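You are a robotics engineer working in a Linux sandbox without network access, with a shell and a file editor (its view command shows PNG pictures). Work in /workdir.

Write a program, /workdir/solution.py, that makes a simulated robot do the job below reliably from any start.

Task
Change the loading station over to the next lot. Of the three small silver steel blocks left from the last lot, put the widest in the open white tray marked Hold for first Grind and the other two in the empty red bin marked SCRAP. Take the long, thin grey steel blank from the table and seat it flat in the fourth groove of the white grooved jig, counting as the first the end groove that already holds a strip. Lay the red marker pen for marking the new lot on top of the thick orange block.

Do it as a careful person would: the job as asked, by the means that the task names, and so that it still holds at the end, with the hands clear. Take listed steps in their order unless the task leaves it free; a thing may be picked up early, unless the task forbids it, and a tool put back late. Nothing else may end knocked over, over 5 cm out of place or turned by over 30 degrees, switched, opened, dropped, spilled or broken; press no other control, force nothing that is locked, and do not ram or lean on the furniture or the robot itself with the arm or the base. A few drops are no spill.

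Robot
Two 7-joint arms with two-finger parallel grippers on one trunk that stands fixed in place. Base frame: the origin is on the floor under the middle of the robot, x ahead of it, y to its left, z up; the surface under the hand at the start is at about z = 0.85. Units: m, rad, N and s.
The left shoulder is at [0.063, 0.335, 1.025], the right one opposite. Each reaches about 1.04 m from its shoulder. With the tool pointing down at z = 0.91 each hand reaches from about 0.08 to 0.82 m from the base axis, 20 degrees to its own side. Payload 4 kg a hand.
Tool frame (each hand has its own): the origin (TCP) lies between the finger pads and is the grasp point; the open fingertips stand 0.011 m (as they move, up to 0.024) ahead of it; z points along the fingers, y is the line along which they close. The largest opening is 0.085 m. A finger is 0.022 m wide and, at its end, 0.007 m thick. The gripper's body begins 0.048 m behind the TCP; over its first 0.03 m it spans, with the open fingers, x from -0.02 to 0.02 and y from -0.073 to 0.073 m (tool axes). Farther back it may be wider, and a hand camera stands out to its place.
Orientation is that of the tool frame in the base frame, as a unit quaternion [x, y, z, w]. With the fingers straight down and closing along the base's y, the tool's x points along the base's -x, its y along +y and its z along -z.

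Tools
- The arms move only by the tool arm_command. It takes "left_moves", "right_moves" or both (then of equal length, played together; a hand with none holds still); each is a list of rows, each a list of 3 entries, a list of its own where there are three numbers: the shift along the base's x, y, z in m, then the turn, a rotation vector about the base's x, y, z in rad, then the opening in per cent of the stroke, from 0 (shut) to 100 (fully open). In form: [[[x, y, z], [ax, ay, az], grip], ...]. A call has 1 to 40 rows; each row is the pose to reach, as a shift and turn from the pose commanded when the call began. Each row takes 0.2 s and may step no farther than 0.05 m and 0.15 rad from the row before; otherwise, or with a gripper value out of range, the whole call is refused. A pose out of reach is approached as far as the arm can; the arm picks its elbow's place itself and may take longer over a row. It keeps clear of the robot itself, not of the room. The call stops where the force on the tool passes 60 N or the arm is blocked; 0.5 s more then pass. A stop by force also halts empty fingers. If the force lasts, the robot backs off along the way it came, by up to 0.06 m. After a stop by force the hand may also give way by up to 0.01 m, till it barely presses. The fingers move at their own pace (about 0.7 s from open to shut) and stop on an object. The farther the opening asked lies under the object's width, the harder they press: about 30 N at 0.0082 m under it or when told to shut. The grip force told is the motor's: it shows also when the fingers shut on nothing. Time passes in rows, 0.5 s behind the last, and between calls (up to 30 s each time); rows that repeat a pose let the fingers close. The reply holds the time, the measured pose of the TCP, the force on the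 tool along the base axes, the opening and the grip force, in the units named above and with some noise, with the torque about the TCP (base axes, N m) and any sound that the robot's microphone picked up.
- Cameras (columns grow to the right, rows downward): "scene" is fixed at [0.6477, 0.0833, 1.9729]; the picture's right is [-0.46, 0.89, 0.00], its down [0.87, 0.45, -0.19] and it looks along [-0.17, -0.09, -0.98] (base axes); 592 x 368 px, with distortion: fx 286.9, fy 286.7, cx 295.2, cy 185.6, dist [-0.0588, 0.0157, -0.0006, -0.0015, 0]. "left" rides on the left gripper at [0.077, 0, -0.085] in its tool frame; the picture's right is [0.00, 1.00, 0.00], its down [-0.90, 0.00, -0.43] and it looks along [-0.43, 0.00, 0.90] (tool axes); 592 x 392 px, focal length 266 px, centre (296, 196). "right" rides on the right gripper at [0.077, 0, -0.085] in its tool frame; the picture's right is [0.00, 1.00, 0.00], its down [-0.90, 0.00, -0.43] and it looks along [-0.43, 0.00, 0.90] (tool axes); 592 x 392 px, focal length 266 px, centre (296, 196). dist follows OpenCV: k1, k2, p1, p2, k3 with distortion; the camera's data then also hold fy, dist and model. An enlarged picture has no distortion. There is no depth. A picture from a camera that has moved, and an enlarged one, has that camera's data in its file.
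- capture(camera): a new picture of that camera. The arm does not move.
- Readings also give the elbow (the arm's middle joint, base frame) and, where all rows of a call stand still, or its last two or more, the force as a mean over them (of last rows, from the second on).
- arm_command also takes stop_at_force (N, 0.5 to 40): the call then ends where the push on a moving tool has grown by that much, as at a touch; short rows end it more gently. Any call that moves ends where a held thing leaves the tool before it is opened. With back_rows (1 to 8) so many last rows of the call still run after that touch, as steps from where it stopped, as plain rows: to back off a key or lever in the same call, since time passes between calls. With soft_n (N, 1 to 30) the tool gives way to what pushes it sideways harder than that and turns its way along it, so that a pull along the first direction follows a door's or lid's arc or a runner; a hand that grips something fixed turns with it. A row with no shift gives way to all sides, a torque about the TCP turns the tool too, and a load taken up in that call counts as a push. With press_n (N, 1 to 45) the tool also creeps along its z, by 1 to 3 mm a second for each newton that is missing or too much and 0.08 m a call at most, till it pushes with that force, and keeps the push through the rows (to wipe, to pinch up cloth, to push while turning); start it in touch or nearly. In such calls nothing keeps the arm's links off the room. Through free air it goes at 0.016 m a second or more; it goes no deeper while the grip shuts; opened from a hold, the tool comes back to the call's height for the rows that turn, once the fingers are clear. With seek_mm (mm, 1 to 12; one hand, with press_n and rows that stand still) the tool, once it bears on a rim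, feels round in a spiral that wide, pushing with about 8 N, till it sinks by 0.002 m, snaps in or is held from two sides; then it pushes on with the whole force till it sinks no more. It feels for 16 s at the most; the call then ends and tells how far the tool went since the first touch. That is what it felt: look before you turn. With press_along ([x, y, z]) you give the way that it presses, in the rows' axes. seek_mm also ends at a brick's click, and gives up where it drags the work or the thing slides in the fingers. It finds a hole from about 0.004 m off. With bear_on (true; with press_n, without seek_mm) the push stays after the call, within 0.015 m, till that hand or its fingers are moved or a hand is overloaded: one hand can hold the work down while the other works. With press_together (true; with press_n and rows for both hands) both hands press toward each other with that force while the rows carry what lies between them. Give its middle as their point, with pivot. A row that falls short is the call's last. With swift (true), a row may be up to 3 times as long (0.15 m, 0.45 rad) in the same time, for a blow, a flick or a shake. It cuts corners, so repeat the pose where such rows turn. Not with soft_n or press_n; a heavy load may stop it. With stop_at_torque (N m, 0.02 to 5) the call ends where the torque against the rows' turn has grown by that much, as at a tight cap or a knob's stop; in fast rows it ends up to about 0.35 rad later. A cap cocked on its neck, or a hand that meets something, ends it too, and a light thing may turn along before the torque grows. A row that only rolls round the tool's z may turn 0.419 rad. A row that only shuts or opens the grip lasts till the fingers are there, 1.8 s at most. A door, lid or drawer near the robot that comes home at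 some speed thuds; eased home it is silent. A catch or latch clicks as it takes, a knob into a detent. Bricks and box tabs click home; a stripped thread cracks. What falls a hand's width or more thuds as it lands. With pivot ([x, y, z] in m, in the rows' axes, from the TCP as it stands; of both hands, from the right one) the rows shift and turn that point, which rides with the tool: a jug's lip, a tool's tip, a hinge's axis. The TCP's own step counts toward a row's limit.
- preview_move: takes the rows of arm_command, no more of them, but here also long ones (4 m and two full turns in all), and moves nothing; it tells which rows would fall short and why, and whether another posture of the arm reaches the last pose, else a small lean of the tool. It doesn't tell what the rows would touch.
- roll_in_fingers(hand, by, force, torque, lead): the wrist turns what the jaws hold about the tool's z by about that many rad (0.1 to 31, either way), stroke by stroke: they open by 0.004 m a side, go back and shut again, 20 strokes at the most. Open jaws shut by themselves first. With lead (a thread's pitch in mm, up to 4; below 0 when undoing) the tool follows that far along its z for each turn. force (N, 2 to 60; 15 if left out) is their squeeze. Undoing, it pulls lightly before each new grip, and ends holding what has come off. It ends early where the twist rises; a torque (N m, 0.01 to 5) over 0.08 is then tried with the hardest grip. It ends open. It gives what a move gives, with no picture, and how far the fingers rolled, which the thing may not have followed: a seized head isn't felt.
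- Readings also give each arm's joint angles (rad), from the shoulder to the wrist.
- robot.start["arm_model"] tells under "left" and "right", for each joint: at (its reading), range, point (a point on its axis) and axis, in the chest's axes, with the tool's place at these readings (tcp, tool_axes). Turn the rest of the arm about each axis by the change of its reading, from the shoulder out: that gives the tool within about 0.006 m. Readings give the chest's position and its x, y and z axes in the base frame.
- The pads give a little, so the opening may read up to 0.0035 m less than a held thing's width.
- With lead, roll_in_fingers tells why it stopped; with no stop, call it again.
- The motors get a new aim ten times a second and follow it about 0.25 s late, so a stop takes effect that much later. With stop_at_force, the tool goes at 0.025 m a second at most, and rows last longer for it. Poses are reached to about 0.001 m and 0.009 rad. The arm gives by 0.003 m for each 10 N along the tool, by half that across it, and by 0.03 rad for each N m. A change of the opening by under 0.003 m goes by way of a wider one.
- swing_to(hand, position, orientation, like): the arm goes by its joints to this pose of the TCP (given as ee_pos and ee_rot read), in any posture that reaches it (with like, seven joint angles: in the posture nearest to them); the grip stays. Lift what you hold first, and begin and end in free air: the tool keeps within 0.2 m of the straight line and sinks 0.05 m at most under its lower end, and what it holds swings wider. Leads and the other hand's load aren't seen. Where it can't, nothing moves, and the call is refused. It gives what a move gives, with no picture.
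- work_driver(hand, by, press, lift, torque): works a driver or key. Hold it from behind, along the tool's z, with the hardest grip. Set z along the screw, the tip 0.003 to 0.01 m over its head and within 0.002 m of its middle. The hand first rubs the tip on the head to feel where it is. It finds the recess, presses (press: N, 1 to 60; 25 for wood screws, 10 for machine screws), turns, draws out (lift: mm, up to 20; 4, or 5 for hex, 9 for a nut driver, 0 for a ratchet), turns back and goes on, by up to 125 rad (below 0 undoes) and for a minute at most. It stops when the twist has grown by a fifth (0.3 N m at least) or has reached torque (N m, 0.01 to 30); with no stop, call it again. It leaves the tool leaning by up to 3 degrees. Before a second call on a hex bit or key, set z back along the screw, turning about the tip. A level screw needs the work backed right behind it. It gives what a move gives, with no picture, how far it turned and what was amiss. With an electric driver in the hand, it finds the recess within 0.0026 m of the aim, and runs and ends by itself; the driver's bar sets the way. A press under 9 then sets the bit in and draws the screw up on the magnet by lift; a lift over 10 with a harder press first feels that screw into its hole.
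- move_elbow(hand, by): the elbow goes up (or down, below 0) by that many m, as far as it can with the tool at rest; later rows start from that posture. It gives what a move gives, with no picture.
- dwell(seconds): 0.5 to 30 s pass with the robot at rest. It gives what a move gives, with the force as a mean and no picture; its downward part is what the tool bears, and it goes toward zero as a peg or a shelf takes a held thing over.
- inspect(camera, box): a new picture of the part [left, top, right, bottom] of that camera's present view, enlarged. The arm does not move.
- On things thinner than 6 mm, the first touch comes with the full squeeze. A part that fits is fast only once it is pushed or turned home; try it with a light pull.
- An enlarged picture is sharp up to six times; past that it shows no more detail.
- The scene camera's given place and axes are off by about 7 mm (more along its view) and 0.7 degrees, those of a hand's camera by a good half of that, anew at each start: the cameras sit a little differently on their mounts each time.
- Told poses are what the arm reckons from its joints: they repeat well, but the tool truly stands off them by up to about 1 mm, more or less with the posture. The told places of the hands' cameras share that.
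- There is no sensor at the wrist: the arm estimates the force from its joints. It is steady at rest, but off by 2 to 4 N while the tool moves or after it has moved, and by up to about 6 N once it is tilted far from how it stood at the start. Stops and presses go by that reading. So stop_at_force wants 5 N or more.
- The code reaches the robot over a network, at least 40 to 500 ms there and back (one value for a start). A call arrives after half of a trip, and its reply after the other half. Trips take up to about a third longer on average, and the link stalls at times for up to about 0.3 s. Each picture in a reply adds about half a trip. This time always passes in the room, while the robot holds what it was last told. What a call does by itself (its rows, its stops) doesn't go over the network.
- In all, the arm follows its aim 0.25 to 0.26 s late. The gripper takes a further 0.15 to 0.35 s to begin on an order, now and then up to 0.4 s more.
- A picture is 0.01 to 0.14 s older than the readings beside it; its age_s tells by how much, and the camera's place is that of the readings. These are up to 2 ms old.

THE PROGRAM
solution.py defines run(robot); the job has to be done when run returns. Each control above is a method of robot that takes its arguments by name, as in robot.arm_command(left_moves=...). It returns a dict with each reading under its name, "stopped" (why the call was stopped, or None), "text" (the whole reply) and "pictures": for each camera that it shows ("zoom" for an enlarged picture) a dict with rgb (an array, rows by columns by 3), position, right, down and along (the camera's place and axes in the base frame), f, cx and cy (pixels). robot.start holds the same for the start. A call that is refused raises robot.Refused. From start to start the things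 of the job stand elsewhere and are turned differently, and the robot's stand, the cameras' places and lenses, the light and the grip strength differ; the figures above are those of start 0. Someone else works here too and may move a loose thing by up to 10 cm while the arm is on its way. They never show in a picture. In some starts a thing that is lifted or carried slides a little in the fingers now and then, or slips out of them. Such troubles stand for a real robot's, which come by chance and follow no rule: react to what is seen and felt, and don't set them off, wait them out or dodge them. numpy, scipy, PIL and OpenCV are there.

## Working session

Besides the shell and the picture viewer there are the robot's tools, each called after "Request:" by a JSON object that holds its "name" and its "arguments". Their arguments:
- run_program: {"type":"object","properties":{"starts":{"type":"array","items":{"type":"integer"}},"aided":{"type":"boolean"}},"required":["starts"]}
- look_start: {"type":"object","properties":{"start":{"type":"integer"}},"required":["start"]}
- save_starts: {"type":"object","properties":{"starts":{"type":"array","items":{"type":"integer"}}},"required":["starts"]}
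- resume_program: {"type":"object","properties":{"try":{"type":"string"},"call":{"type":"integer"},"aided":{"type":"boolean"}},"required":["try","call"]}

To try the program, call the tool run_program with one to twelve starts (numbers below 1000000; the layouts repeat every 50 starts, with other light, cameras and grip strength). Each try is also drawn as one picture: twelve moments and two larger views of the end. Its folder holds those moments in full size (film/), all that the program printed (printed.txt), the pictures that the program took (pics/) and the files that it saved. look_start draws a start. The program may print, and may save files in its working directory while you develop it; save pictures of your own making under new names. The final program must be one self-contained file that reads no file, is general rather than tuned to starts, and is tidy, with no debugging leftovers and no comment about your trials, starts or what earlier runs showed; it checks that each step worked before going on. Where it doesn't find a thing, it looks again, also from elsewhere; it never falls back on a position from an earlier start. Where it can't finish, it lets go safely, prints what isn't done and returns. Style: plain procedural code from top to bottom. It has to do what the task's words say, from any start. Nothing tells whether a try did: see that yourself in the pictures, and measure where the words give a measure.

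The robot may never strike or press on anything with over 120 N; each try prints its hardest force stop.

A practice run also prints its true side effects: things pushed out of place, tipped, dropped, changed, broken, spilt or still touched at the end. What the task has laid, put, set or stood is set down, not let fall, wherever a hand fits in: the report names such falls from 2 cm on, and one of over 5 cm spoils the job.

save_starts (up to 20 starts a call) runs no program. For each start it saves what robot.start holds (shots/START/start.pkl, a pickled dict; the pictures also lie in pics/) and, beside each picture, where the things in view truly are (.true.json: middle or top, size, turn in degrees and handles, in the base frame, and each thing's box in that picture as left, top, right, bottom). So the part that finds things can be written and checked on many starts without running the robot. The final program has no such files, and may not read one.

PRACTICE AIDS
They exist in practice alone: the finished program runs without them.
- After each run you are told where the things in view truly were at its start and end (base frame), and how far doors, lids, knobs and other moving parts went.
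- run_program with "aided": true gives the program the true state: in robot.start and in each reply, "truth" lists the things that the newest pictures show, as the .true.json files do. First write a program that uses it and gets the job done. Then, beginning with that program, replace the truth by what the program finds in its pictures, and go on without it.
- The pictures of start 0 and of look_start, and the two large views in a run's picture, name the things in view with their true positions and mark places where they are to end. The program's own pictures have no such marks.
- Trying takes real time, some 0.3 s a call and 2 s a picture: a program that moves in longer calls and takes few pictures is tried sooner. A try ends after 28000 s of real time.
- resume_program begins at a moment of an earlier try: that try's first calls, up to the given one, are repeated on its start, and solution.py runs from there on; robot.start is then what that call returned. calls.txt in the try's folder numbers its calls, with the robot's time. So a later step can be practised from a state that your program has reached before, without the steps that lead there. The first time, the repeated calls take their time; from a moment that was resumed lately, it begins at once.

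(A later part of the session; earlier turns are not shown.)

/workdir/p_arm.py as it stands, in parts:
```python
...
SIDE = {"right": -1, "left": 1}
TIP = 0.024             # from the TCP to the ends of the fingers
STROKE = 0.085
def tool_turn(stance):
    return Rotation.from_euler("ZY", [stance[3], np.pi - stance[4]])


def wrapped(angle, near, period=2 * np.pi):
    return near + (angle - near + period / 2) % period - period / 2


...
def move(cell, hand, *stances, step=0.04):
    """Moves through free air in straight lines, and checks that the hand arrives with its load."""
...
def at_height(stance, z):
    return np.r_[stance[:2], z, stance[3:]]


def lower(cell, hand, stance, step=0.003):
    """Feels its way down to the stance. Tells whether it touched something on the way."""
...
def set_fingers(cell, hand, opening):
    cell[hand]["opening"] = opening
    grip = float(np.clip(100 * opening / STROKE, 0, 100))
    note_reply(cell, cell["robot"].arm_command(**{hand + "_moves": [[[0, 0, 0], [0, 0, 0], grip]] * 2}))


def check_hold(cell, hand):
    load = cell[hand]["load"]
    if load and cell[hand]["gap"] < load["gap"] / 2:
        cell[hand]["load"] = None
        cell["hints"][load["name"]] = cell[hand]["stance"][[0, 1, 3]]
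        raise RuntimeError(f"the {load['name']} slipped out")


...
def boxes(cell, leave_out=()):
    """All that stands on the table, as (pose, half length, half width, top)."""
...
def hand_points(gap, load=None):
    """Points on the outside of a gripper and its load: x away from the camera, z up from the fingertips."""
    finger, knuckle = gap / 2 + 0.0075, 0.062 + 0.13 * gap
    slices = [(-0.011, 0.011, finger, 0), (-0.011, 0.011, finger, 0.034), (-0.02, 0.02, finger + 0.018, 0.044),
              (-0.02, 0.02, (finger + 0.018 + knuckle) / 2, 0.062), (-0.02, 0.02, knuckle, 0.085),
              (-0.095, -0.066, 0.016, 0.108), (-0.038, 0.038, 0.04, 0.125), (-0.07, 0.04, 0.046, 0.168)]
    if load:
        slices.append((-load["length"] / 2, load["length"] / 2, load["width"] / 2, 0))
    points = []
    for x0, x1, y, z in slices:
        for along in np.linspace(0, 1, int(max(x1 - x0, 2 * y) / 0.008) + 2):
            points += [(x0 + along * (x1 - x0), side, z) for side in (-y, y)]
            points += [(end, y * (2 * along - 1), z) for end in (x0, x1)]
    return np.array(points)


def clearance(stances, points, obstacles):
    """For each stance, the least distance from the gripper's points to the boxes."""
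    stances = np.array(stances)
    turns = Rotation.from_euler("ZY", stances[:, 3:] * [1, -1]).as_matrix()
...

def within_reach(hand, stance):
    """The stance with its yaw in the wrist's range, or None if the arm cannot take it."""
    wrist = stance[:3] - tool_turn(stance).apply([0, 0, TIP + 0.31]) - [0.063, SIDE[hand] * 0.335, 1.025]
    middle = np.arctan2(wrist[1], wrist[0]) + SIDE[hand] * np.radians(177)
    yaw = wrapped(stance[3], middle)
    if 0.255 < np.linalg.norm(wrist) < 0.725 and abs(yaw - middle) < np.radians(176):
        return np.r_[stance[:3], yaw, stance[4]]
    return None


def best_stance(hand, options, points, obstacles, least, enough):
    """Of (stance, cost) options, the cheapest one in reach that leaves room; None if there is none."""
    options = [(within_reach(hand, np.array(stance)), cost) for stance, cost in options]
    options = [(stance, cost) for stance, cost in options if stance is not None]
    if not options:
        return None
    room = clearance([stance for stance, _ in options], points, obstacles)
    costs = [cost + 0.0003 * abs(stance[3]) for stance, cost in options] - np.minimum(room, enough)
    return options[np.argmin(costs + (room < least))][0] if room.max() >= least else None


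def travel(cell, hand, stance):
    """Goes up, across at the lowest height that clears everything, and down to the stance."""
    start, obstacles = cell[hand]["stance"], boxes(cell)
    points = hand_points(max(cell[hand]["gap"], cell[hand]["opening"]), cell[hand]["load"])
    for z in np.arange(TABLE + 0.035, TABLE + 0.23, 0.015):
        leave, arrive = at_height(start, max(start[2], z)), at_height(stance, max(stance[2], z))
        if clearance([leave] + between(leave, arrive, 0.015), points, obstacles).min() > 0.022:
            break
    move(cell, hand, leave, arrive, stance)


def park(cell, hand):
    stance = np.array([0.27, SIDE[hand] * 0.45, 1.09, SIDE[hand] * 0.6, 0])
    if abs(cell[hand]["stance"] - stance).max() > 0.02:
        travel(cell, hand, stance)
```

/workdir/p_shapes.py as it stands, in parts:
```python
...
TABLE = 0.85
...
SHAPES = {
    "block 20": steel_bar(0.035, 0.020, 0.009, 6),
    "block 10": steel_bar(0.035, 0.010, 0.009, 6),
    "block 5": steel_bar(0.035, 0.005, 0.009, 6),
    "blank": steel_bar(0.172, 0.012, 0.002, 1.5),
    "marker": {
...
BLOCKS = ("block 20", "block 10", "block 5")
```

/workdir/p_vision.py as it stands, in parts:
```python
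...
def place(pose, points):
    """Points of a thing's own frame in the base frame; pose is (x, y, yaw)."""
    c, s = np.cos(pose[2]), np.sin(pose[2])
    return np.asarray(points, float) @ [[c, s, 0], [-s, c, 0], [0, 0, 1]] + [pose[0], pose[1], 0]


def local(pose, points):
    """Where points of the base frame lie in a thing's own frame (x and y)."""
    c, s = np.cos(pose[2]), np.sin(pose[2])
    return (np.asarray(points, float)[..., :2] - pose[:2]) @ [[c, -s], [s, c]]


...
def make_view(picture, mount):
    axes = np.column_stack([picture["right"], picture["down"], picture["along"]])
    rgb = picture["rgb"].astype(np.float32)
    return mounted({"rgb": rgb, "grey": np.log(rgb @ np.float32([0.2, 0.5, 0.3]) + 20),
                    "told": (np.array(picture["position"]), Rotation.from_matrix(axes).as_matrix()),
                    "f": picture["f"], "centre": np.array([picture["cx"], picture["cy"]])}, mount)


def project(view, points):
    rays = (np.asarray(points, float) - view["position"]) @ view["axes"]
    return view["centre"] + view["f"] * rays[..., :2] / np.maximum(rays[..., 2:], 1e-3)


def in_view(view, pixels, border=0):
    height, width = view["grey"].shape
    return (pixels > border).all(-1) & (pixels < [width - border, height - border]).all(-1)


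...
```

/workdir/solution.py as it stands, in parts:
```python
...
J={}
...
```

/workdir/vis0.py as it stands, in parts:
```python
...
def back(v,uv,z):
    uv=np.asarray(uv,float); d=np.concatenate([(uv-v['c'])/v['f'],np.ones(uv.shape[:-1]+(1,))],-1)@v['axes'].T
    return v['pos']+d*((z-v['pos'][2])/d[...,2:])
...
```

Request:
{"name": "run_program", "arguments": {"starts": [0,8,16,13], "aided": true}}

```text
start 0: the program ran to its end; ended at 164 s after 121 calls; force stops 0; side effects: none; picture: runs/014_start0/film.png
truly, at the start (base frame, m): gauge block middle [0.344, -0.169, 0.854], turned 114.0 degrees; scrap bin middle [0.71, -0.211, 0.907], turned 0.0 degrees; gauge block middle [0.337, -0.288, 0.854], turned 126.0 degrees; gauge block middle [0.579, 0.214, 0.854], turned -21.0 degrees; parts tray middle [0.774, 0.287, 0.876], turned -179.0 degrees; steel blank middle [0.333, -0.003, 0.851], turned -76.0 degrees; fourth jig groove top [0.536, -0.136, 0.9], turned -90.0 degrees; marker pen middle [0.51, 0.174, 0.859], turned -73.0 degrees; stop block middle [0.559, 0.041, 0.875], turned -90.0 degrees; loading jig middle [0.536, -0.156, 0.878], turned -90.0 degrees; ground strip middle [0.536, -0.03, 0.902], turned 0.0 degrees
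truly, at the end (base frame, m): gauge block middle [0.344, -0.169, 0.854], turned 114.0 degrees; scrap bin middle [0.71, -0.211, 0.907], turned 0.0 degrees; gauge block middle [0.337, -0.288, 0.854], turned 126.0 degrees; gauge block middle [0.579, 0.214, 0.854], turned -21.0 degrees; parts tray middle [0.774, 0.287, 0.876], turned -179.0 degrees; steel blank middle [0.348, -0.004, 0.851], turned -79.0 degrees; fourth jig groove top [0.536, -0.136, 0.9], turned -90.0 degrees; marker pen middle [0.51, 0.174, 0.859], turned -73.0 degrees; stop block middle [0.559, 0.041, 0.875], turned -90.0 degrees; ground strip middle [0.536, -0.03, 0.902], turned 0.0 degrees; loading jig middle [0.536, -0.156, 0.878], turned -90.0 degrees; microfibre cloth middle [0.491, 0.619, 0.853], its own corners [[0.317, 0.78, 0.853], [0.332, 0.456, 0.854], [0.655, 0.465, 0.853], [0.64, 0.788, 0.855]], 100% lying open

start 8: the program ran to its end; ended at 166 s after 117 calls; force stops 0; side effects: none; picture: runs/014_start8/film.png
truly, at the start (base frame, m): gauge block middle [0.32, -0.106, 0.854], turned -8.0 degrees; scrap bin middle [0.66, -0.261, 0.907], turned 0.0 degrees; gauge block middle [0.262, -0.207, 0.854], turned 76.0 degrees; gauge block middle [0.529, 0.148, 0.854], turned 111.0 degrees; parts tray middle [0.774, 0.232, 0.876], turned -90.0 degrees; steel blank middle [0.357, 0.163, 0.851], turned -96.0 degrees; fourth jig groove top [0.486, -0.186, 0.9], turned -90.0 degrees; marker pen middle [0.423, 0.185, 0.859], turned 78.0 degrees; stop block middle [0.509, -0.009, 0.875], turned -90.0 degrees; loading jig middle [0.486, -0.205, 0.878], turned -90.0 degrees; ground strip middle [0.486, -0.079, 0.902], turned 0.0 degrees; plastic guide middle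 [0.42, -0.493, 0.86], turned -91.0 degrees; plastic spacer middle [0.408, -0.511, 0.86], turned -91.0 degrees; plastic spacer middle [0.418, -0.519, 0.862], turned -94.0 degrees; plastic spacer middle [0.41, -0.519, 0.86], turned -91.0 degrees; plastic spacer middle [0.415, -0.527, 0.86], turned -91.0 degrees
truly, at the end (base frame, m): gauge block middle [0.32, -0.106, 0.854], turned -8.0 degrees; scrap bin middle [0.66, -0.261, 0.907], turned 0.0 degrees; gauge block middle [0.262, -0.207, 0.854], turned 76.0 degrees; gauge block middle [0.529, 0.148, 0.854], turned 111.0 degrees; parts tray middle [0.774, 0.232, 0.876], turned -90.0 degrees; steel blank middle [0.361, 0.161, 0.851], turned -95.0 degrees; fourth jig groove top [0.486, -0.186, 0.9], turned -90.0 degrees; marker pen middle [0.423, 0.185, 0.859], turned 78.0 degrees; stop block middle [0.509, -0.009, 0.875], turned -90.0 degrees; ground strip middle [0.486, -0.079, 0.902], turned 0.0 degrees; microfibre cloth middle [0.441, 0.569, 0.853], its own corners [[0.267, 0.73, 0.853], [0.282, 0.406, 0.854], [0.605, 0.415, 0.853], [0.59, 0.738, 0.855]], 100% lying open; loading jig middle [0.486, -0.205, 0.878], turned -90.0 degrees

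start 16: the program ran to its end; ended at 155 s after 121 calls; force stops 0; side effects: none; picture: runs/014_start16/film.png
truly, at the start (base frame, m): gauge block middle [0.32, -0.143, 0.854], turned 123.0 degrees; scrap bin middle [0.66, -0.261, 0.907], turned 0.0 degrees; gauge block middle [0.302, -0.302, 0.854], turned -85.0 degrees; gauge block middle [0.572, 0.126, 0.854], turned -136.0 degrees; parts tray middle [0.762, 0.245, 0.876], turned -72.0 degrees; steel blank middle [0.297, 0.142, 0.851], turned -102.0 degrees; fourth jig groove top [0.486, -0.186, 0.9], turned -90.0 degrees; marker pen middle [0.406, 0.18, 0.859], turned -96.0 degrees; stop block middle [0.509, -0.009, 0.875], turned -90.0 degrees; loading jig middle [0.486, -0.205, 0.878], turned -90.0 degrees; ground strip middle [0.486, -0.079, 0.902], turned 0.0 degrees; plastic guide middle [0.42, -0.493, 0.86], turned -91.0 degrees; plastic spacer middle [0.408, -0.511, 0.86], turned -91.0 degrees; plastic spacer middle [0.418, -0.519, 0.862], turned -94.0 degrees; plastic spacer middle [0.41, -0.519, 0.86], turned -91.0 degrees; plastic spacer middle [0.415, -0.527, 0.86], turned -91.0 degrees
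truly, at the end (base frame, m): gauge block middle [0.32, -0.143, 0.854], turned 123.0 degrees; scrap bin middle [0.66, -0.261, 0.907], turned 0.0 degrees; gauge block middle [0.302, -0.302, 0.854], turned -85.0 degrees; gauge block middle [0.572, 0.126, 0.854], turned -136.0 degrees; parts tray middle [0.762, 0.245, 0.876], turned -72.0 degrees; steel blank middle [0.295, 0.14, 0.851], turned -101.0 degrees; fourth jig groove top [0.486, -0.186, 0.9], turned -90.0 degrees; marker pen middle [0.406, 0.18, 0.859], turned -96.0 degrees; stop block middle [0.509, -0.009, 0.875], turned -90.0 degrees; ground strip middle [0.486, -0.079, 0.902], turned 0.0 degrees; microfibre cloth middle [0.441, 0.569, 0.853], its own corners [[0.267, 0.73, 0.853], [0.282, 0.406, 0.854], [0.605, 0.415, 0.853], [0.59, 0.738, 0.855]], 100% lying open; loading jig middle [0.486, -0.205, 0.878], turned -90.0 degrees

start 13: the program ran to its end; ended at 146 s after 113 calls; force stops 0; side effects: none; picture: runs/014_start13/film.png
truly, at the start (base frame, m): gauge block middle [0.312, -0.257, 0.854], turned 142.0 degrees; scrap bin middle [0.66, -0.311, 0.907], turned 0.0 degrees; gauge block middle [0.266, -0.281, 0.854], turned -52.0 degrees; gauge block middle [0.547, 0.135, 0.854], turned 157.0 degrees; parts tray middle [0.741, 0.187, 0.876], turned 8.0 degrees; steel blank middle [0.296, 0.185, 0.851], turned -105.0 degrees; fourth jig groove top [0.486, -0.236, 0.9], turned -90.0 degrees; marker pen middle [0.437, 0.09, 0.859], turned 2.0 degrees; stop block middle [0.509, -0.059, 0.875], turned -90.0 degrees; ground strip middle [0.486, -0.129, 0.902], turned 0.0 degrees; loading jig middle [0.486, -0.255, 0.878], turned -90.0 degrees
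truly, at the end (base frame, m): gauge block middle [0.312, -0.257, 0.854], turned 142.0 degrees; scrap bin middle [0.66, -0.311, 0.907], turned 0.0 degrees; gauge block middle [0.266, -0.281, 0.854], turned -52.0 degrees; gauge block middle [0.547, 0.135, 0.854], turned 157.0 degrees; parts tray middle [0.741, 0.187, 0.876], turned 8.0 degrees; steel blank middle [0.301, 0.181, 0.851], turned -107.0 degrees; fourth jig groove top [0.486, -0.236, 0.9], turned -90.0 degrees; marker pen middle [0.437, 0.09, 0.859], turned 2.0 degrees; stop block middle [0.509, -0.059, 0.875], turned -90.0 degrees; microfibre cloth middle [0.441, 0.519, 0.853], its own corners [[0.267, 0.68, 0.853], [0.282, 0.356, 0.854], [0.605, 0.365, 0.853], [0.59, 0.688, 0.855]], 100% lying open; ground strip middle [0.486, -0.129, 0.902], turned 0.0 degrees
```

```bash
cd /workdir && for f in runs/014*; do echo $f; cat $f/res.txt; done
```

```text
runs/014_start0
0.15 0 -0.0015 z -0.3 0.0 0.012 30.0 0.012 [(1, [0.866, 0.869])] 
0.15 0 0.0003 z 0.4 0.6 0.0111 29.5 0.0 [(0, [0.85, 0.852])] stopped in row 10 
0.15 0.007 -0.0015 z -0.1 0.2 0.012 14.1 0.012 [(0, [0.866, 0.869])] 
0.15 0.007 0.0003 z 0.0 0.3 0.012 13.8 0.012 [(1, [0.867, 0.871])] 
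0.15 0.009 -0.0015 z -0.1 0.2 0.012 10.7 0.012 [(0, [0.866, 0.868])] 
0.15 0.009 0.0003 z 0.2 0.3 0.012 11.8 0.012 [(0, [0.868, 0.871])] 
0.3 0 -0.0015 z -0.0 0.2 0.012 29.5 0.012 [(0, [0.865, 0.868])] 
0.3 0 0.0003 z 0.4 0.5 0.012 29.9 0.0117 [(2, [0.866, 0.87])] 
0.3 0.007 -0.0015 z -0.2 0.2 0.012 12.7 0.012 [(0, [0.865, 0.868])] 
0.3 0.007 0.0003 z 0.3 0.4 0.0117 13.8 0.0117 [(0, [0.866, 0.869])] 
0.3 0.009 -0.0015 z 0.1 0.1 0.012 5.6 0.012 [(0, [0.865, 0.867])] 
0.3 0.009 0.0003 z 0.3 0.3 0.012 7.9 0.012 [(1, [0.867, 0.869])] 
runs/014_start13
0.15 0 -0.0015 z -0.3 0.3 0.012 22.8 0.012 [(0, [0.866, 0.869])] 
0.15 0 0.0003 z 1.9 1.9 0.0 13.1 0 None 
0.15 0.007 -0.0015 z -0.2 0.1 0.012 10.5 0.012 [(1, [0.866, 0.87])] 
0.15 0.007 0.0003 z 0.7 0.6 0.0117 10.0 0.0111 [(0, [0.867, 0.87])] 
0.15 0.009 -0.0015 z -0.2 0.1 0.012 5.7 0.012 [(0, [0.868, 0.871])] 
0.15 0.009 0.0003 z 1.1 1.2 0.0105 3.3 0 None 
0.3 0 -0.0015 z 0.1 0.4 0.012 23.1 0.012 [(0, [0.864, 0.867])] 
0.3 0 0.0003 z 0.8 0.6 0.0117 22.4 0.0117 [(1, [0.867, 0.869])] 
0.3 0.007 -0.0015 z -0.3 0.0 0.012 10.8 0.012 [(1, [0.863, 0.868])] 
0.3 0.007 0.0003 z 0.6 0.7 0.012 10.9 0.012 [(0, [0.867, 0.87])] 
0.3 0.009 -0.0015 z -0.3 0.1 0.012 6.0 0.012 [(0, [0.865, 0.867])] 
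0.3 0.009 0.0003 z 0.2 0.4 0.012 5.9 0.012 [(1, [0.865, 0.869])] 
runs/014_start16
0.15 0 -0.0015 z -0.3 0.0 0.0121 28.2 0.0121 [(1, [0.866, 0.87])] 
0.15 0 0.0003 z 0.2 0.3 0.0121 27.1 0.0121 [(0, [0.868, 0.871])] 
0.15 0.007 -0.0015 z -0.2 0.2 0.0121 18.0 0.0121 [(1, [0.866, 0.869])] 
0.15 0.007 0.0003 z 0.6 0.5 0.0115 17.8 0.0115 [(0, [0.868, 0.87])] 
0.15 0.009 -0.0015 z -0.2 0.0 0.0121 10.2 0.0121 [(0, [0.867, 0.869])] 
0.15 0.009 0.0003 z 0.2 0.2 0.0121 10.8 0.0121 [(1, [0.868, 0.871])] 
0.3 0 -0.0015 z -0.1 0.1 0.0121 28.1 0.0121 [(0, [0.865, 0.868])] 
0.3 0 0.0003 z 0.0 -0.1 0.0121 27.6 0.0121 [(0, [0.867, 0.869])] 
0.3 0.007 -0.0015 z -0.4 -0.0 0.0121 16.9 0.0121 [(0, [0.866, 0.869])] 
0.3 0.007 0.0003 z 1.1 1.2 0.0121 17.4 0.0115 [(1, [0.866, 0.87])] 
0.3 0.009 -0.0015 z -0.4 0.1 0.0121 8.6 0.0121 [(1, [0.865, 0.868])] 
0.3 0.009 0.0003 z 0.5 0.5 0.0115 7.0 0.0115 [(1, [0.866, 0.869])] 
runs/014_start8
0.15 0 -0.0015 z -0.2 -0.1 0.012 39.9 0.012 [(1, [0.866, 0.87])] 
0.15 0 0.0003 z -0.2 0.2 0.012 39.5 0.0117 [(1, [0.867, 0.87])] 
0.15 0.007 -0.0015 z -0.1 0.1 0.012 21.0 0.012 [(0, [0.868, 0.87])] 
0.15 0.007 0.0003 z 1.1 0.9 0.0112 23.5 0.0112 [(0, [0.867, 0.87])] 
0.15 0.009 -0.0015 z -0.2 0.3 0.012 15.0 0.012 [(0, [0.867, 0.869])] 
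0.15 0.009 0.0003 z 0.7 0.6 0.0117 15.1 0.0117 [(0, [0.868, 0.871])] 
0.3 0 -0.0015 z -0.3 0.0 0.012 40.2 0.012 [(0, [0.866, 0.868])] 
0.3 0 0.0003 z 0.3 0.6 0.0112 40.2 0.0112 [(0, [0.866, 0.869])] 
0.3 0.007 -0.0015 z -0.2 0.1 0.012 26.6 0.012 [(1, [0.865, 0.869])] 
0.3 0.007 0.0003 z 0.7 1.9 0.0073 0.0 0 None 
0.3 0.009 -0.0015 z -0.4 -0.0 0.012 19.7 0.012 [(0, [0.864, 0.867])] 
0.3 0.009 0.0003 z 0.8 0.6 0.0117 17.0 0.0117 [(1, [0.865, 0.869])] 
```

```bash
cd /workdir
python - <<'E'
s=open('/workdir/p_arm.py').read()
a=s.index('def within_reach'); b=s.index('def travel')
s=s[:a]+'''def within_reach(hand, stance):
    """The stance with its yaw in the wrist's range, or None if the arm cannot take it and rise from it."""
    wrist = stance[:3] - tool_turn(stance).apply([0, 0, TIP + 0.31]) - [0.063, SIDE[hand] * 0.335, 1.025]
    raised = wrist + [0, 0, max(TABLE + 0.14 - stance[2], 0)]
    middle = np.arctan2(wrist[1], wrist[0]) + SIDE[hand] * np.radians(177)
    yaw = wrapped(stance[3], middle)
    if np.linalg.norm(wrist) > 0.255 and np.linalg.norm(raised) < 0.725 and abs(yaw - middle) < np.radians(177):
        return np.r_[stance[:3], yaw, stance[4]]
    return None


def best_stance(cell, hand, options, points, least, leave_out=()):
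    """Of (stance, cost) options, a cheap one in reach that leaves much room; None if none leaves the least."""
    options = [(within_reach(hand, np.array(stance)), cost) for stance, cost in options]
    options = [(stance, cost) for stance, cost in options if stance is not None]
    if not options:
        return None
    room = clearance([stance for stance, _ in options], points, boxes(cell, leave_out))
    costs = [cost + 0.0005 * abs(stance[3] - cell[hand]["stance"][3]) for stance, cost in options]
    return options[np.argmin(costs - np.minimum(room, 0.02) + (room < least))][0] if room.max() >= least else None


'''+s[b:]
s=s.replace('''        cell["hints"][load["name"]] = cell[hand]["stance"][[0, 1, 3]]
        raise RuntimeError(f"the {load['name']} slipped out")''','''        cell["last seen"] = cell[hand]["stance"][:2]
        raise RuntimeError("it slipped out of the fingers")''')
s=s.replace('''    if load and cell[hand]["gap"] < load["gap"] / 2:''','''    if load and cell[hand]["gap"] < load["least gap"]:''')
s=s.replace('''        slices.append((-load["length"] / 2, load["length"] / 2, load["width"] / 2, 0))
    points = []
    for x0, x1, y, z in slices:
        for along in np.linspace(0, 1, int(max(x1 - x0, 2 * y) / 0.008) + 2):
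            points += [(x0 + along * (x1 - x0), side, z) for side in (-y, y)]
            points += [(end, y * (2 * along - 1), z) for end in (x0, x1)]
    return np.array(points)
''','''        XXX''').replace('''    if load:
        XXX''','''    points = []
    for x0, x1, y, z in slices:
        for along in np.linspace(0, 1, int(max(x1 - x0, 2 * y) / 0.008) + 2):
            points += [(x0 + along * (x1 - x0), side, z) for side in (-y, y)]
            points += [(end, y * (2 * along - 1), z) for end in (x0, x1)]
    if load:
        along = np.linspace(-0.5, 0.5, 15) * load["extent"] + load["offset"]
        level = Rotation.from_euler("y", load["lean"])
        points += list(level.apply([(x, side * gap / 2, -load["hang"]) for x in along for side in (-1, 1)]))
    return np.array(points)
''')
s+='''

def use(cell, hand):
    """Makes way for this hand."""
    park(cell, "left" if hand == "right" else "right")
'''
open('/workdir/p_arm.py','w').write(s)
E
cat > p_find.py <<'E'


# ---------------------------------------------------------------- finding the things

# From where the table is searched, in the jig's frame.
LOOKOUTS = [(-0.12, -0.1), (-0.12, 0.14), (-0.12, 0.36), (0.06, 0.36), (0.06, 0.1), (0.08, -0.08), (0.2, 0.44)]


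def finger_hulls(cell, hand):
    """The corners of the gripper's parts that its own camera sees."""
    stance, half = cell[hand]["stance"], cell[hand]["gap"] / 2
    tips = 1.8 * (2 * half) ** 2
    turn = Rotation.from_euler("ZY", stance[3:] * [1, -1])
    parts = [[(0.013, half - 0.002, half + 0.012, tips - 0.002), (0.015, half - 0.002, half + 0.02, tips + 0.04)],
             [(0.021, half, half + 0.03, tips + 0.034), (0.021, 0, 0.08, 0.09)]]
    return [stance[:3] + turn.apply([(x, side * y, z) for width, inner, outer, z in part
                                     for x in (-width, width) for y in (inner, outer)])
            for part in parts for side in (-1, 1)]


def look(cell, hand, box=None):
    if box is None:
        picture = cell["robot"].capture(camera=hand)["pictures"][hand]
    else:
        picture = cell["robot"].inspect(camera=hand, box=box)["pictures"]["zoom"]
    return {**make_view(picture, cell[hand]["mount"]), "hidden": finger_hulls(cell, hand)}


def holder(cell):
    """The hand that holds something, if one does."""
    return next((hand for hand in SIDE if cell[hand]["load"]), None)


def hands_by_distance(point):
    return sorted(SIDE, key=lambda hand: -SIDE[hand] * point[1])


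def go_over(cell, hands, point, height, yaws):
    """Takes the first of the hands that can to where its camera looks at the point, and tells which."""
    for hand in [holder(cell)] if holder(cell) else hands:
        options = [(np.r_[point + height * np.r_[-np.sin(lean) * np.array([np.cos(yaw), np.sin(yaw)]), np.cos(lean)],
                          yaw, lean], cost + 0.03 * abs(lean))
                   for yaw, cost in yaws for lean in (0, 0.15, -0.15, 0.3, -0.3, 0.45)]
        opening = cell[hand]["opening"] if cell[hand]["load"] else STROKE
        stance = best_stance(cell, hand, options, hand_points(opening, cell[hand]["load"]), 0.012)
        if stance is not None:
            use(cell, hand)
            cell[hand]["opening"] = opening
            travel(cell, hand, stance)
            return hand
    return None


def look_closely(cell, hands, names, name, pose, base=TABLE, flip=0.0):
    """Looks at a place from just above. Gives the thing found there as (name, pose), or None."""
    shape = SHAPES[name]
    for _ in range(3):
        point = np.r_[pose[:2], base + shape["size"][2]]
        if name in TARGETS:
            yaws = [(wrapped(pose[2] + np.pi / 2, 0, np.pi if name == "bin" else np.pi / 2), 0), (0, 0.002),
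                    (0.3, 0.004), (-0.3, 0.004)]
        else:
            yaws = [(pose[2] + flip, 0), (pose[2] + flip + np.pi, 0.003 if flip else 0)]
        hand = go_over(cell, hands, point, shape["look"][0], yaws)
        if hand is None:
            return None
        match = spot(cell, look(cell, hand, shape["look"][1]), names, pose, base)
        if match is None:
            return None
        settled = np.linalg.norm(match[1][:2] - pose[:2]) < 0.02
        square = name in TARGETS or abs(wrapped(match[1][2] - pose[2], 0, np.pi)) < 0.2
        name, pose = match
        if settled and square:
            break
    return name, pose


def find(cell, hands, names, near):
    """Searches the table for one of the named things, from the place near which it should be outward."""
    jig = cell["things"]["jig"]
    spots = [np.r_[near[:2], TABLE]] + sorted((place(jig, [x, y, 0]) + [0, 0, TABLE] for x, y in LOOKOUTS),
                                              key=lambda point: np.linalg.norm(point[:2] - near[:2]))
    for yaw in (0, np.pi):
        for point in spots:
            hand = go_over(cell, hands_by_distance(point), point, 0.18,
                           [(yaw, 0), (yaw + 0.4, 0.005), (yaw - 0.4, 0.005)])
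            if hand is None:
                continue
            for name, pose, base in sightings(cell, look(cell, hand), names, point):
                match = look_closely(cell, hands, names, name, pose, base)
                if match:
                    return (*match, base)
    raise LookupError("it is nowhere to be seen")


def locate(cell, name, hands):
    """Brings the pose of one of the large things up to date."""
    known = cell["things"].pop(name)
    try:
        cell["things"][name] = known
        match = look_closely(cell, hands, [name], name, known) or find(cell, hands, [name], known)
        cell["things"][name] = match[1]
    finally:
        pass
    return np.linalg.norm(match[1][:2] - known[:2]) + 0.1 * abs(wrapped(match[1][2] - known[2], 0, np.pi))
E
cat > p_job.py <<'E'


# ---------------------------------------------------------------- picking up and setting down

CORNER = 0.011          # half the width of a fingertip
PINCH_LEAN = -0.3       # flat fingertips ride over a thin strip; their corners hold it


def plan_grasp(cell, hand, name, pose, base):
    """A stance from which the fingers can close on the thing, and how it will then lie in them."""
    length, width, _ = SHAPES[name]["size"]
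    ways = [(0, length, width, 0.016, 0.006), (0, length, width, 0.008, 0.002)]
    leans, shifts, rise, middle = (0, 0.2, -0.2), (0, 0.006, -0.006), 0.002, 0
    if name in BLOCKS:
        ways.insert(1, (np.pi / 2, width, length, 0.012, 0.003))
    elif name == "blank":
        leans, shifts, rise, middle = (PINCH_LEAN,), (0, -0.02, 0.02, -0.04), 0, -0.003
    else:
        shifts = (0, 0.015, -0.015, 0.03, -0.03)
    for turn, extent, span, play, least in ways:
        options = [(np.r_[place([*pose[:2], yaw], [middle + shift, 0, 0])[:2],
                          base + rise + CORNER * abs(np.sin(lean)), yaw, lean], 0.8 * abs(shift) + 0.04 * abs(lean))
                   for yaw in pose[2] + turn + np.array([0, np.pi]) for shift in shifts for lean in leans]
        stance = best_stance(cell, hand, options, hand_points(span + play), least, [name])
        if stance is not None:
            offset = local(stance[[0, 1, 3]], pose)[0]
            return stance, span + play, {"name": name, "span": span, "extent": extent, "offset": offset,
                                         "lean": stance[4], "hang": stance[2] - base}
    return None


def pick_up(cell, hands, name, pose, base):
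    for hand in hands:
        plan = plan_grasp(cell, hand, name, pose, base)
        if plan:
            break
    else:
        raise RuntimeError("neither hand can get at it")
    stance, cell[hand]["opening"], load = plan
    use(cell, hand)
    travel(cell, hand, at_height(stance, stance[2] + 0.028))
    set_fingers(cell, hand, cell[hand]["opening"])
    move(cell, hand, at_height(stance, stance[2] + 0.028))
    thin = name == "blank"
    touched = lower(cell, hand, at_height(stance, stance[2] - 0.005 * thin), 0.002)
    if cell[hand]["stance"][2] > stance[2] + (0.0015 if thin else 0.004) and touched:
        raise RuntimeError("a finger came down on something")
    if thin:
        play(cell, hand, [at_height(stance, cell[hand]["stance"][2] - 0.0012)])
    set_fingers(cell, hand, load["span"] - 0.0055 if thin else 0)
    gap = cell[hand]["gap"]
    fits = [load["span"]] + [0.009] * (name in BLOCKS)
    if gap < 0.0117 if thin else min(abs(gap - span) for span in fits) > 0.003:
        raise RuntimeError("the fingers did not close on it")
    cell[hand]["load"] = {**load, "least gap": gap - 0.003}
    cell["things"].pop(name, None)
    move(cell, hand, at_height(stance, stance[2] + 0.025), step=0.008)
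    return hand


def carrying_stance(load, pose, base, lean=None):
    """The stance at which the load lies at the pose."""
    return np.r_[place(pose, [-load["offset"], 0, 0])[:2], base + load["hang"], pose[2],
                 load["lean"] if lean is None else lean]


def set_down(cell, hand, stance, clear, slack):
    """Lowers the load from the clear height till it rests, lets go and draws back."""
    travel(cell, hand, at_height(stance, clear))
    move(cell, hand, at_height(stance, clear))
    touched = clear > stance[2] + 0.015 and lower(cell, hand, at_height(stance, stance[2] + 0.01), 0.005)
    touched = touched or lower(cell, hand, at_height(stance, stance[2] - 0.008), 0.0015)
    if not touched or cell[hand]["stance"][2] > stance[2] + slack:
        raise RuntimeError("it did not come to rest where it should")
    let_go(cell, hand)
    move(cell, hand, at_height(stance, stance[2] + 0.02), step=0.008)
    move(cell, hand, at_height(stance, max(clear, stance[2] + 0.04)))


def let_go(cell, hand):
    cell[hand]["load"], cell["last seen"] = None, cell[hand]["stance"][:2]
    set_fingers(cell, hand, cell[hand]["gap"] + 0.008)


def put_aside(cell, hand):
    """Lays the load on a free part of the table that both hands reach."""
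    load, jig = cell[hand]["load"], cell["things"]["jig"]
    poses = [np.r_[place(jig, [x, y, 0])[:2], yaw] for x in (-0.17, -0.13, -0.09)
             for y in np.arange(-0.1, 0.42, 0.03) for yaw in (np.pi / 2, -np.pi / 2)]
    options = [(carrying_stance(load, pose, TABLE), 0.03 * abs(pose[1])) for pose in poses]
    stance = best_stance(cell, hand, options, hand_points(0.05, load), 0.005)
    if stance is None:
        raise RuntimeError("there is no room on the table")
    set_down(cell, hand, stance, stance[2] + 0.03, 0.015)


def put_in(cell, hand, target):
    """Sets the load down on the floor of the bin or the tray. Tells whether it is there."""
    load, (length, width, height) = cell[hand]["load"], SHAPES[target]["size"]
    pose = cell["things"][target]
    options = []
    for x in np.arange(-0.06, 0.07, 0.02):
        for y in (0, -0.008, 0.008) if target == "bin" else (0, -0.02, 0.02, -0.04, 0.04):
            point = place(pose, [x, y, 0])[:2]
            if all(np.linalg.norm([x, y] - taken) > 0.035 for taken in cell["taken"][target]):
                options += [(np.r_[point, TABLE + 0.003 + load["hang"], pose[2] + turn, lean],
                             0.02 * abs(lean - load["lean"]) + 0.05 * np.hypot(x - 0.02, y))
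                            for turn in np.arange(4) * np.pi / 2 for lean in (0, 0.12, -0.12, 0.24, -0.24, 0.36)]
    points = hand_points(cell[hand]["gap"] + 0.008, {**load, "hang": 0})
    stance = best_stance(cell, hand, options, points, 0.004)
    if stance is None:
        put_aside(cell, hand)
        return False
    set_down(cell, hand, stance, TABLE + height + 0.025, 0.018)
    locate(cell, target, [hand])
    inside = local(cell["things"][target], stance)
    cell["taken"][target].append(inside)
    return (abs(inside) < [length / 2, width / 2]).all()


def seat_blank(cell, hand, target):
    """Sets the blank into the fourth groove. Tells whether it lies in it."""
    load, floor = cell[hand]["load"], TABLE + 0.051
    jig = cell["things"]["jig"]
    options = [(carrying_stance(load, jig + [0, 0, turn], floor), 0) for turn in (0, np.pi)]
    stance = best_stance(cell, hand, options, hand_points(0.02, load), 0, ["jig", "orange block"])
    if stance is None:
        put_aside(cell, hand)
        return False
    hover = at_height(stance, stance[2] + 0.03)
    travel(cell, hand, hover)
    move(cell, hand, hover)
    look(cell, hand); look(cell, hand, [146, 20, 446, 220])
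    set_down(cell, hand, stance, stance[2] + 0.012, 0.009)
    go_over(cell, [hand], np.r_[jig[:2], floor], 0.1, [(0, 0), (np.pi, 0.002)])
    look(cell, hand, [118, 36, 474, 272])
    return True


def lay_on(cell, hand, target):
    """Lays the marker along the top of the orange block, beside its screws. Tells whether it stays there."""
    load, pose = cell[hand]["load"], cell["things"][target]
    top = TABLE + SHAPES[target]["size"][2]
    centre = place(pose, [0, cell["clear side"] * 0.011, 0])[:2]
    options = [(carrying_stance(load, np.r_[centre, pose[2] + turn], top), 0) for turn in (0, np.pi)]
    stance = best_stance(cell, hand, options, hand_points(0.028, load), 0.002, [target])
    if stance is None:
        put_aside(cell, hand)
        return False
    set_down(cell, hand, stance, stance[2] + 0.025, 0.012)
    cell["robot"].dwell(seconds=2)
    locate(cell, target, [hand])
    return True


# ---------------------------------------------------------------- the job

# What is moved, where the search for it begins (in the jig's frame), where it goes and how it is put there.
STEPS = [("put the widest block in the tray", ["block 20"], (0.06, 0.36), "tray", put_in),
         ("put the second block in the bin", ["block 10", "block 5"], (-0.12, -0.06), "bin", put_in),
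         ("put the third block in the bin", ["block 10", "block 5"], (-0.12, -0.02), "bin", put_in),
         ("seat the blank in the fourth groove", ["blank"], (-0.12, 0.26), "jig", seat_blank),
         ("lay the marker on the orange block", ["marker"], (-0.08, 0.33), "orange block", lay_on)]


def back_off(cell):
    """After a mishap, frees empty fingers and raises any hand that is low."""
    for hand in SIDE:
        stance = cell[hand]["stance"]
        try:
            if not cell[hand]["load"] and cell[hand]["opening"] < cell[hand]["gap"] - 0.002:
                set_fingers(cell, hand, cell[hand]["gap"] + 0.008)
            if stance[2] < TABLE + 0.13:
                move(cell, hand, at_height(stance, stance[2] + 0.02), step=0.01)
        except RuntimeError:
            continue


def do_step(cell, names, start, target, put):
    """Moves one thing to its place, trying again after a mishap. Gives what went wrong last, or None."""
    cell["last seen"] = place(cell["things"]["jig"], [*start, 0])[:2]
    hands = ["left", "right"] if target in ("tray", "orange block") else ["right", "left"]
    trouble = "it did not stay in its place"
    for _ in range(8):
        try:
            if not holder(cell):
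                name, pose, base = find(cell, hands, names, cell["last seen"])
                cell["last seen"] = pose[:2]
                pick_up(cell, hands, name, pose, base)
            hand = holder(cell)
            if target != "jig":
                locate(cell, target, [hand])
            if put(cell, hand, target):
                return None
        except RuntimeError as error:
            trouble = str(error)
            print("Trying again:", trouble)
            back_off(cell)
        except LookupError as error:
            return str(error)
    return trouble


def run(robot):
    cell = {"robot": robot, "things": {}, "taken": {"bin": [], "tray": []}, "clear side": 1}
    for hand in SIDE:
        cell[hand] = {"stance": np.zeros(5), "opening": STROKE, "load": None, "mount": np.zeros(6)}
    note_reply(cell, robot.start)
    survey(cell)
    for words, names, start, target, put in STEPS:
        trouble = do_step(cell, names, start, target, put)
        if trouble:
            print(f"Not done: {words} ({trouble}).")
            if holder(cell):
                put_aside(cell, holder(cell))
    for hand in SIDE:
        park(cell, hand)
E
cat > d_spy.py <<'E'


import pickle, sys, time
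NAME={'steel blank':'blank','marker pen':'marker','stop block':'orange block','scrap bin':'bin','parts tray':'tray','fourth jig groove':'jig'}
LOG=[]; OUT=open('say.txt','w'); J={}; TRUE={}
def say(*a): print(*a,file=OUT,flush=True)
def truths(truth):
    T={}
    for t in truth or []:
        if t['name']=='fourth jig groove': J['jig']=np.array(t['top'][:2])
    for t in truth or []:
        n=NAME.get(t['name'])
        if t['name']=='gauge block': n='block %d'%({49:5,54:10,64:20}.get(int(round(sum(t['size'])*1000)),0))
        if n=='tray' and 'jig' in J and np.linalg.norm(np.array(t['centre'][:2])-J['jig']-[0.27,0.42])>0.16: continue
        if n: T[n]=np.r_[t.get('centre',t.get('top'))[:2],np.radians(t['yaw']+(90 if n in('bin','jig','orange block') else 0)),t.get('foot_top_z',[0,0]),t.get('tilt',0)]
    return T
class Spy:
    def __init__(s,r): s.r=r; s.start=r.start; s.Refused=r.Refused; s.n=0
    def arm_command(s,**k):
        r=s.r.arm_command(**k); h='left' if 'left_moves' in k else 'right'; s.n+=1
        extra=[l[:60] for l in r['text'].split('\n') if not l.startswith(('left','right','chest','clock','truth'))]
        say(f"#{s.n} {r['clock']} {h[0]} {sys._getframe(2).f_code.co_name}/{sys._getframe(3).f_code.co_name} {len(k[h+'_moves'])}r g{k[h+'_moves'][-1][2]:.0f}",r[h+'_ee_pos'],'F',r[h+'_contact_force'],'gap',r[h+'_finger_gap'],r[h+'_gripper_force'],extra or '')
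        return r
    def dwell(s,**k): s.n+=1; return s.r.dwell(**k)
    def shot(s,r,cam,key):
        s.n+=1; f=sys._getframe(3); cell=J['cell']
        name=f.f_code.co_name+':'+str(f.f_locals.get('names',f.f_locals.get('target','')))
        T=truths(r.get('truth'))
        for n,p in T.items():
            if n in TRUE and np.linalg.norm(p[:2]-TRUE[n][:2])>0.004 and p[3]<0.8505 and TRUE[n][3]<0.8505: say('   MOVED',n,TRUE[n][:3].round(3),p[:3].round(3))
        TRUE.update(T)
        LOG.append(dict(name=name,cam=cam,pic=r['pictures'][key],true={n:p.copy() for n,p in TRUE.items()},shown=list(T),things={n:p.copy() for n,p in cell['things'].items()},
            hand={k:(v.copy() if hasattr(v,'copy') else v) for k,v in cell[cam].items()} if cam in cell else None))
        say(f'#{s.n} PIC {len(LOG)-1} {cam} {name}')
        return r
    def capture(s,**k): return s.shot(s.r.capture(**k),k['camera'],k['camera'])
    def inspect(s,**k): return s.shot(s.r.inspect(**k),k['camera'],'zoom')
_run,_note=run,note_reply
def note_reply(cell,reply): J['cell']=cell; _note(cell,reply)
def run(robot):
    TRUE.update(truths(robot.start.get('truth')))
    LOG.extend(dict(name='start',cam=c,pic=p,true=dict(TRUE),shown=list(TRUE),things={},hand=None) for c,p in robot.start['pictures'].items())
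    try: _run(Spy(robot))
    finally: pickle.dump(LOG,open('log.pkl','wb'))
E
cat > d_shim.py <<'E'


TARGETS=("tray","bin","orange block")
for n in SHAPES: SHAPES[n]['look']=(0.1,[148,76,444,272]) if n in BLOCKS else (0.1,[118,36,474,272]) if n in('blank','marker') else ({'tray':0.1,'bin':0.06}.get(n,0.08),None)
def seen(cell,view,names,near,r):
    out=[]
    for n in LOG[-1]['shown']:
        p=TRUE[n]
        if n in names and np.linalg.norm(p[:2]-near[:2])<r and in_view(view,project(view,np.r_[p[:2],p[4]]),5):
            if n in BLOCKS and any((abs(local(cell['things'][c],p))<np.array(SHAPES[c]['size'][:2])/2).all() for c in('bin','tray')): continue
            out.append((n,p[:3].copy(),p[3]))
    return out
def sightings(cell,view,names,point): return seen(cell,view,names,point,0.4)
def spot(cell,view,names,pose,base):
    s=sorted(seen(cell,view,names,pose,0.13),key=lambda m:np.linalg.norm(m[1][:2]-pose[:2]))
    return s[0][:2] if s else None
def survey(cell):
    for n in ('jig','orange block','bin','tray','marker'): cell['things'][n]=TRUE[n][:3].copy()
    j=cell['things']['jig']
    for yaw in (0,np.pi): go_over(cell,['right'],np.r_[j[:2],0.906],0.11,[(yaw,0)]); look(cell,'right')
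    for yaw in (0,-0.7): go_over(cell,['left'],np.r_[j[:2]+[0,0.06],0.906],0.11,[(yaw,0),(yaw+0.2,0.002)]); look(cell,'left')
E
cat > build.sh <<'E'
cat p_shapes.py p_vision.py p_fit.py p_arm.py p_find.py p_job.py > solution.py
case "$1" in dev) cat d_spy.py >> solution.py;; shim) cat d_spy.py d_shim.py >> solution.py;; esac
python -m py_compile solution.py
E
chmod +x build.sh; ./build.sh shim
```

```text
(no output)
```

Request:
{"name": "run_program", "arguments": {"starts": [0,1,3], "aided": true}}

```text
start 0: the program ran to its end; ended at 364 s after 203 calls; force stops 0; side effects: orange block tipped; orange block was pushed out of place; picture: runs/015_start0/film.png
truly, at the start (base frame, m): gauge block middle [0.344, -0.169, 0.854], turned 114.0 degrees; scrap bin middle [0.71, -0.211, 0.907], turned 0.0 degrees; gauge block middle [0.337, -0.288, 0.854], turned 126.0 degrees; gauge block middle [0.579, 0.214, 0.854], turned -21.0 degrees; parts tray middle [0.774, 0.287, 0.876], turned -179.0 degrees; steel blank middle [0.333, -0.003, 0.851], turned -76.0 degrees; fourth jig groove top [0.536, -0.136, 0.9], turned -90.0 degrees; marker pen middle [0.51, 0.174, 0.859], turned -73.0 degrees; stop block middle [0.559, 0.041, 0.875], turned -90.0 degrees; loading jig middle [0.536, -0.156, 0.878], turned -90.0 degrees; ground strip middle [0.536, -0.03, 0.902], turned 0.0 degrees
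truly, at the end (base frame, m): scrap bin middle [0.711, -0.211, 0.907], turned 0.0 degrees; gauge block middle [0.711, -0.232, 0.858], turned -180.0 degrees; gauge block middle [0.714, 0.286, 0.858], turned -179.0 degrees; parts tray middle [0.774, 0.287, 0.876], turned -179.0 degrees; steel blank middle [0.527, -0.171, 0.902], turned 9.0 degrees; fourth jig groove top [0.527, -0.17, 0.9], turned -82.0 degrees; marker pen middle [0.365, -0.008, 0.859], turned -91.0 degrees; stop block middle [0.402, -0.019, 0.89], turned 148.0 degrees; plastic spacer middle [0.456, -0.484, 0.862], turned -95.0 degrees; plastic spacer middle [0.457, -0.461, 0.86], turned -91.0 degrees; plastic spacer middle [0.457, -0.484, 0.86], turned -91.0 degrees; plastic spacer middle [0.46, -0.469, 0.86], turned -91.0 degrees; plastic spacer middle [0.468, -0.469, 0.862], turned -95.0 degrees; plastic spacer middle [0.465, -0.477, 0.86], turned -91.0 degrees; plastic spacer middle [0.466, -0.492, 0.86], turned -91.0 degrees; plastic guide middle [0.47, -0.443, 0.86], turned -91.0 degrees
truly, parts that move: line two start button slides from 0 (shut) to 4 (open) mm: -0 at the start, -0 to -0 on the way, -0 at the end; line two direction switch turns from -45 (shut) to 45 (open) degrees: 0 at the start, 0 to 0 on the way, 0 at the end
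Trying again: it slipped out of the fingers
Trying again: it did not come to rest where it should
Trying again: a finger came down on something
Trying again: a finger came down on something
Trying again: a finger came down on something
Trying again: a finger came down on something
Trying again: a finger came down on something
Trying again: a finger came down on something
Not done: lay the marker on the orange block (a finger came down on something).

start 1: the program ran to its end; ended at 250 s after 123 calls; force stops 0; side effects: none; picture: runs/015_start1/film.png
truly, at the start (base frame, m): gauge block middle [0.36, -0.125, 0.854], turned 114.0 degrees; scrap bin middle [0.71, -0.261, 0.907], turned 0.0 degrees; gauge block middle [0.358, -0.223, 0.854], turned 162.0 degrees; gauge block middle [0.631, 0.137, 0.854], turned -138.0 degrees; parts tray middle [0.824, 0.232, 0.876], turned -90.0 degrees; steel blank middle [0.316, -0.072, 0.851], turned -91.0 degrees; fourth jig groove top [0.536, -0.186, 0.9], turned -90.0 degrees; marker pen middle [0.536, 0.163, 0.859], turned -32.0 degrees; stop block middle [0.559, -0.009, 0.875], turned -90.0 degrees; ground strip middle [0.536, -0.08, 0.902], turned 0.0 degrees; loading jig middle [0.536, -0.206, 0.878], turned -90.0 degrees; plastic guide middle [0.47, -0.493, 0.86], turned -91.0 degrees; plastic spacer middle [0.457, -0.511, 0.86], turned -91.0 degrees
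truly, at the end (base frame, m): gauge block middle [0.71, -0.24, 0.858], turned 180.0 degrees; scrap bin middle [0.71, -0.261, 0.907], turned 0.0 degrees; gauge block middle [0.71, -0.281, 0.858], turned -180.0 degrees; gauge block middle [0.817, 0.213, 0.858], turned 179.0 degrees; parts tray middle [0.824, 0.232, 0.876], turned -90.0 degrees; steel blank middle [0.536, -0.186, 0.902], turned 179.0 degrees; fourth jig groove top [0.536, -0.186, 0.9], turned -90.0 degrees; marker pen middle [0.559, 0.004, 0.909], turned -180.0 degrees; stop block middle [0.559, -0.009, 0.875], turned -90.0 degrees; plastic spacer middle [0.457, -0.511, 0.86], turned -91.0 degrees; plastic spacer middle [0.456, -0.534, 0.862], turned -95.0 degrees; plastic spacer middle [0.46, -0.519, 0.86], turned -91.0 degrees; plastic guide middle [0.47, -0.493, 0.86], turned -91.0 degrees; plastic spacer middle [0.457, -0.534, 0.86], turned -91.0 degrees; plastic spacer middle [0.468, -0.519, 0.862], turned -95.0 degrees; plastic spacer middle [0.465, -0.527, 0.86], turned -91.0 degrees
truly, parts that move: line two start button slides from 0 (shut) to 4 (open) mm: -0 at the start, -0 to -0 on the way, -0 at the end; line two direction switch turns from -45 (shut) to 45 (open) degrees: 0 at the start, 0 to 0 on the way, 0 at the end

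start 3: the program ran to its end; ended at 236 s after 123 calls; force stops 0; side effects: none; picture: runs/015_start3/film.png
truly, at the start (base frame, m): gauge block middle [0.255, -0.103, 0.854], turned -28.0 degrees; scrap bin middle [0.596, -0.134, 0.907], turned -18.0 degrees; gauge block middle [0.307, -0.279, 0.854], turned 8.0 degrees; gauge block middle [0.437, 0.211, 0.854], turned -152.0 degrees; parts tray middle [0.674, 0.332, 0.876], turned -90.0 degrees; steel blank middle [0.243, 0.082, 0.851], turned 92.0 degrees; fourth jig groove top [0.386, -0.086, 0.9], turned -90.0 degrees; marker pen middle [0.346, 0.219, 0.859], turned 69.0 degrees; stop block middle [0.409, 0.091, 0.875], turned -90.0 degrees; loading jig middle [0.386, -0.105, 0.878], turned -90.0 degrees; ground strip middle [0.386, 0.021, 0.902], turned 0.0 degrees; plastic guide middle [0.32, -0.393, 0.86], turned -91.0 degrees; plastic spacer middle [0.308, -0.411, 0.86], turned -91.0 degrees; line two start button middle [0.723, -0.132, 0.982], slid to -0.0 (shut 0.0, open 0.004); plastic spacer middle [0.318, -0.419, 0.862], turned -94.0 degrees; plastic spacer middle [0.31, -0.419, 0.86], turned -91.0 degrees
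truly, at the end (base frame, m): gauge block middle [0.6, -0.114, 0.858], turned -18.0 degrees; scrap bin middle [0.596, -0.134, 0.907], turned -18.0 degrees; gauge block middle [0.601, -0.073, 0.858], turned 73.0 degrees; gauge block middle [0.674, 0.312, 0.858], turned -180.0 degrees; parts tray middle [0.674, 0.332, 0.876], turned -90.0 degrees; steel blank middle [0.386, -0.086, 0.902], turned -180.0 degrees; fourth jig groove top [0.386, -0.086, 0.9], turned -90.0 degrees; marker pen middle [0.409, 0.101, 0.909], turned 0.0 degrees; stop block middle [0.409, 0.091, 0.875], turned -90.0 degrees; plastic spacer middle [0.306, -0.434, 0.862], turned -94.0 degrees; plastic spacer middle [0.307, -0.434, 0.86], turned -91.0 degrees; plastic spacer middle [0.316, -0.442, 0.86], turned -91.0 degrees; plastic spacer middle [0.318, -0.419, 0.862], turned -94.0 degrees; plastic spacer middle [0.315, -0.427, 0.86], turned -91.0 degrees; plastic spacer middle [0.31, -0.419, 0.86], turned -91.0 degrees; plastic spacer middle [0.308, -0.411, 0.86], turned -91.0 degrees
truly, parts that move: line two start button slides from 0 (shut) to 4 (open) mm: -0 at the start, -0 to -0 on the way, -0 at the end; line two direction switch turns from -45 (shut) to 45 (open) degrees: 0 at the start, 0 to 0 on the way, 0 at the end
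```

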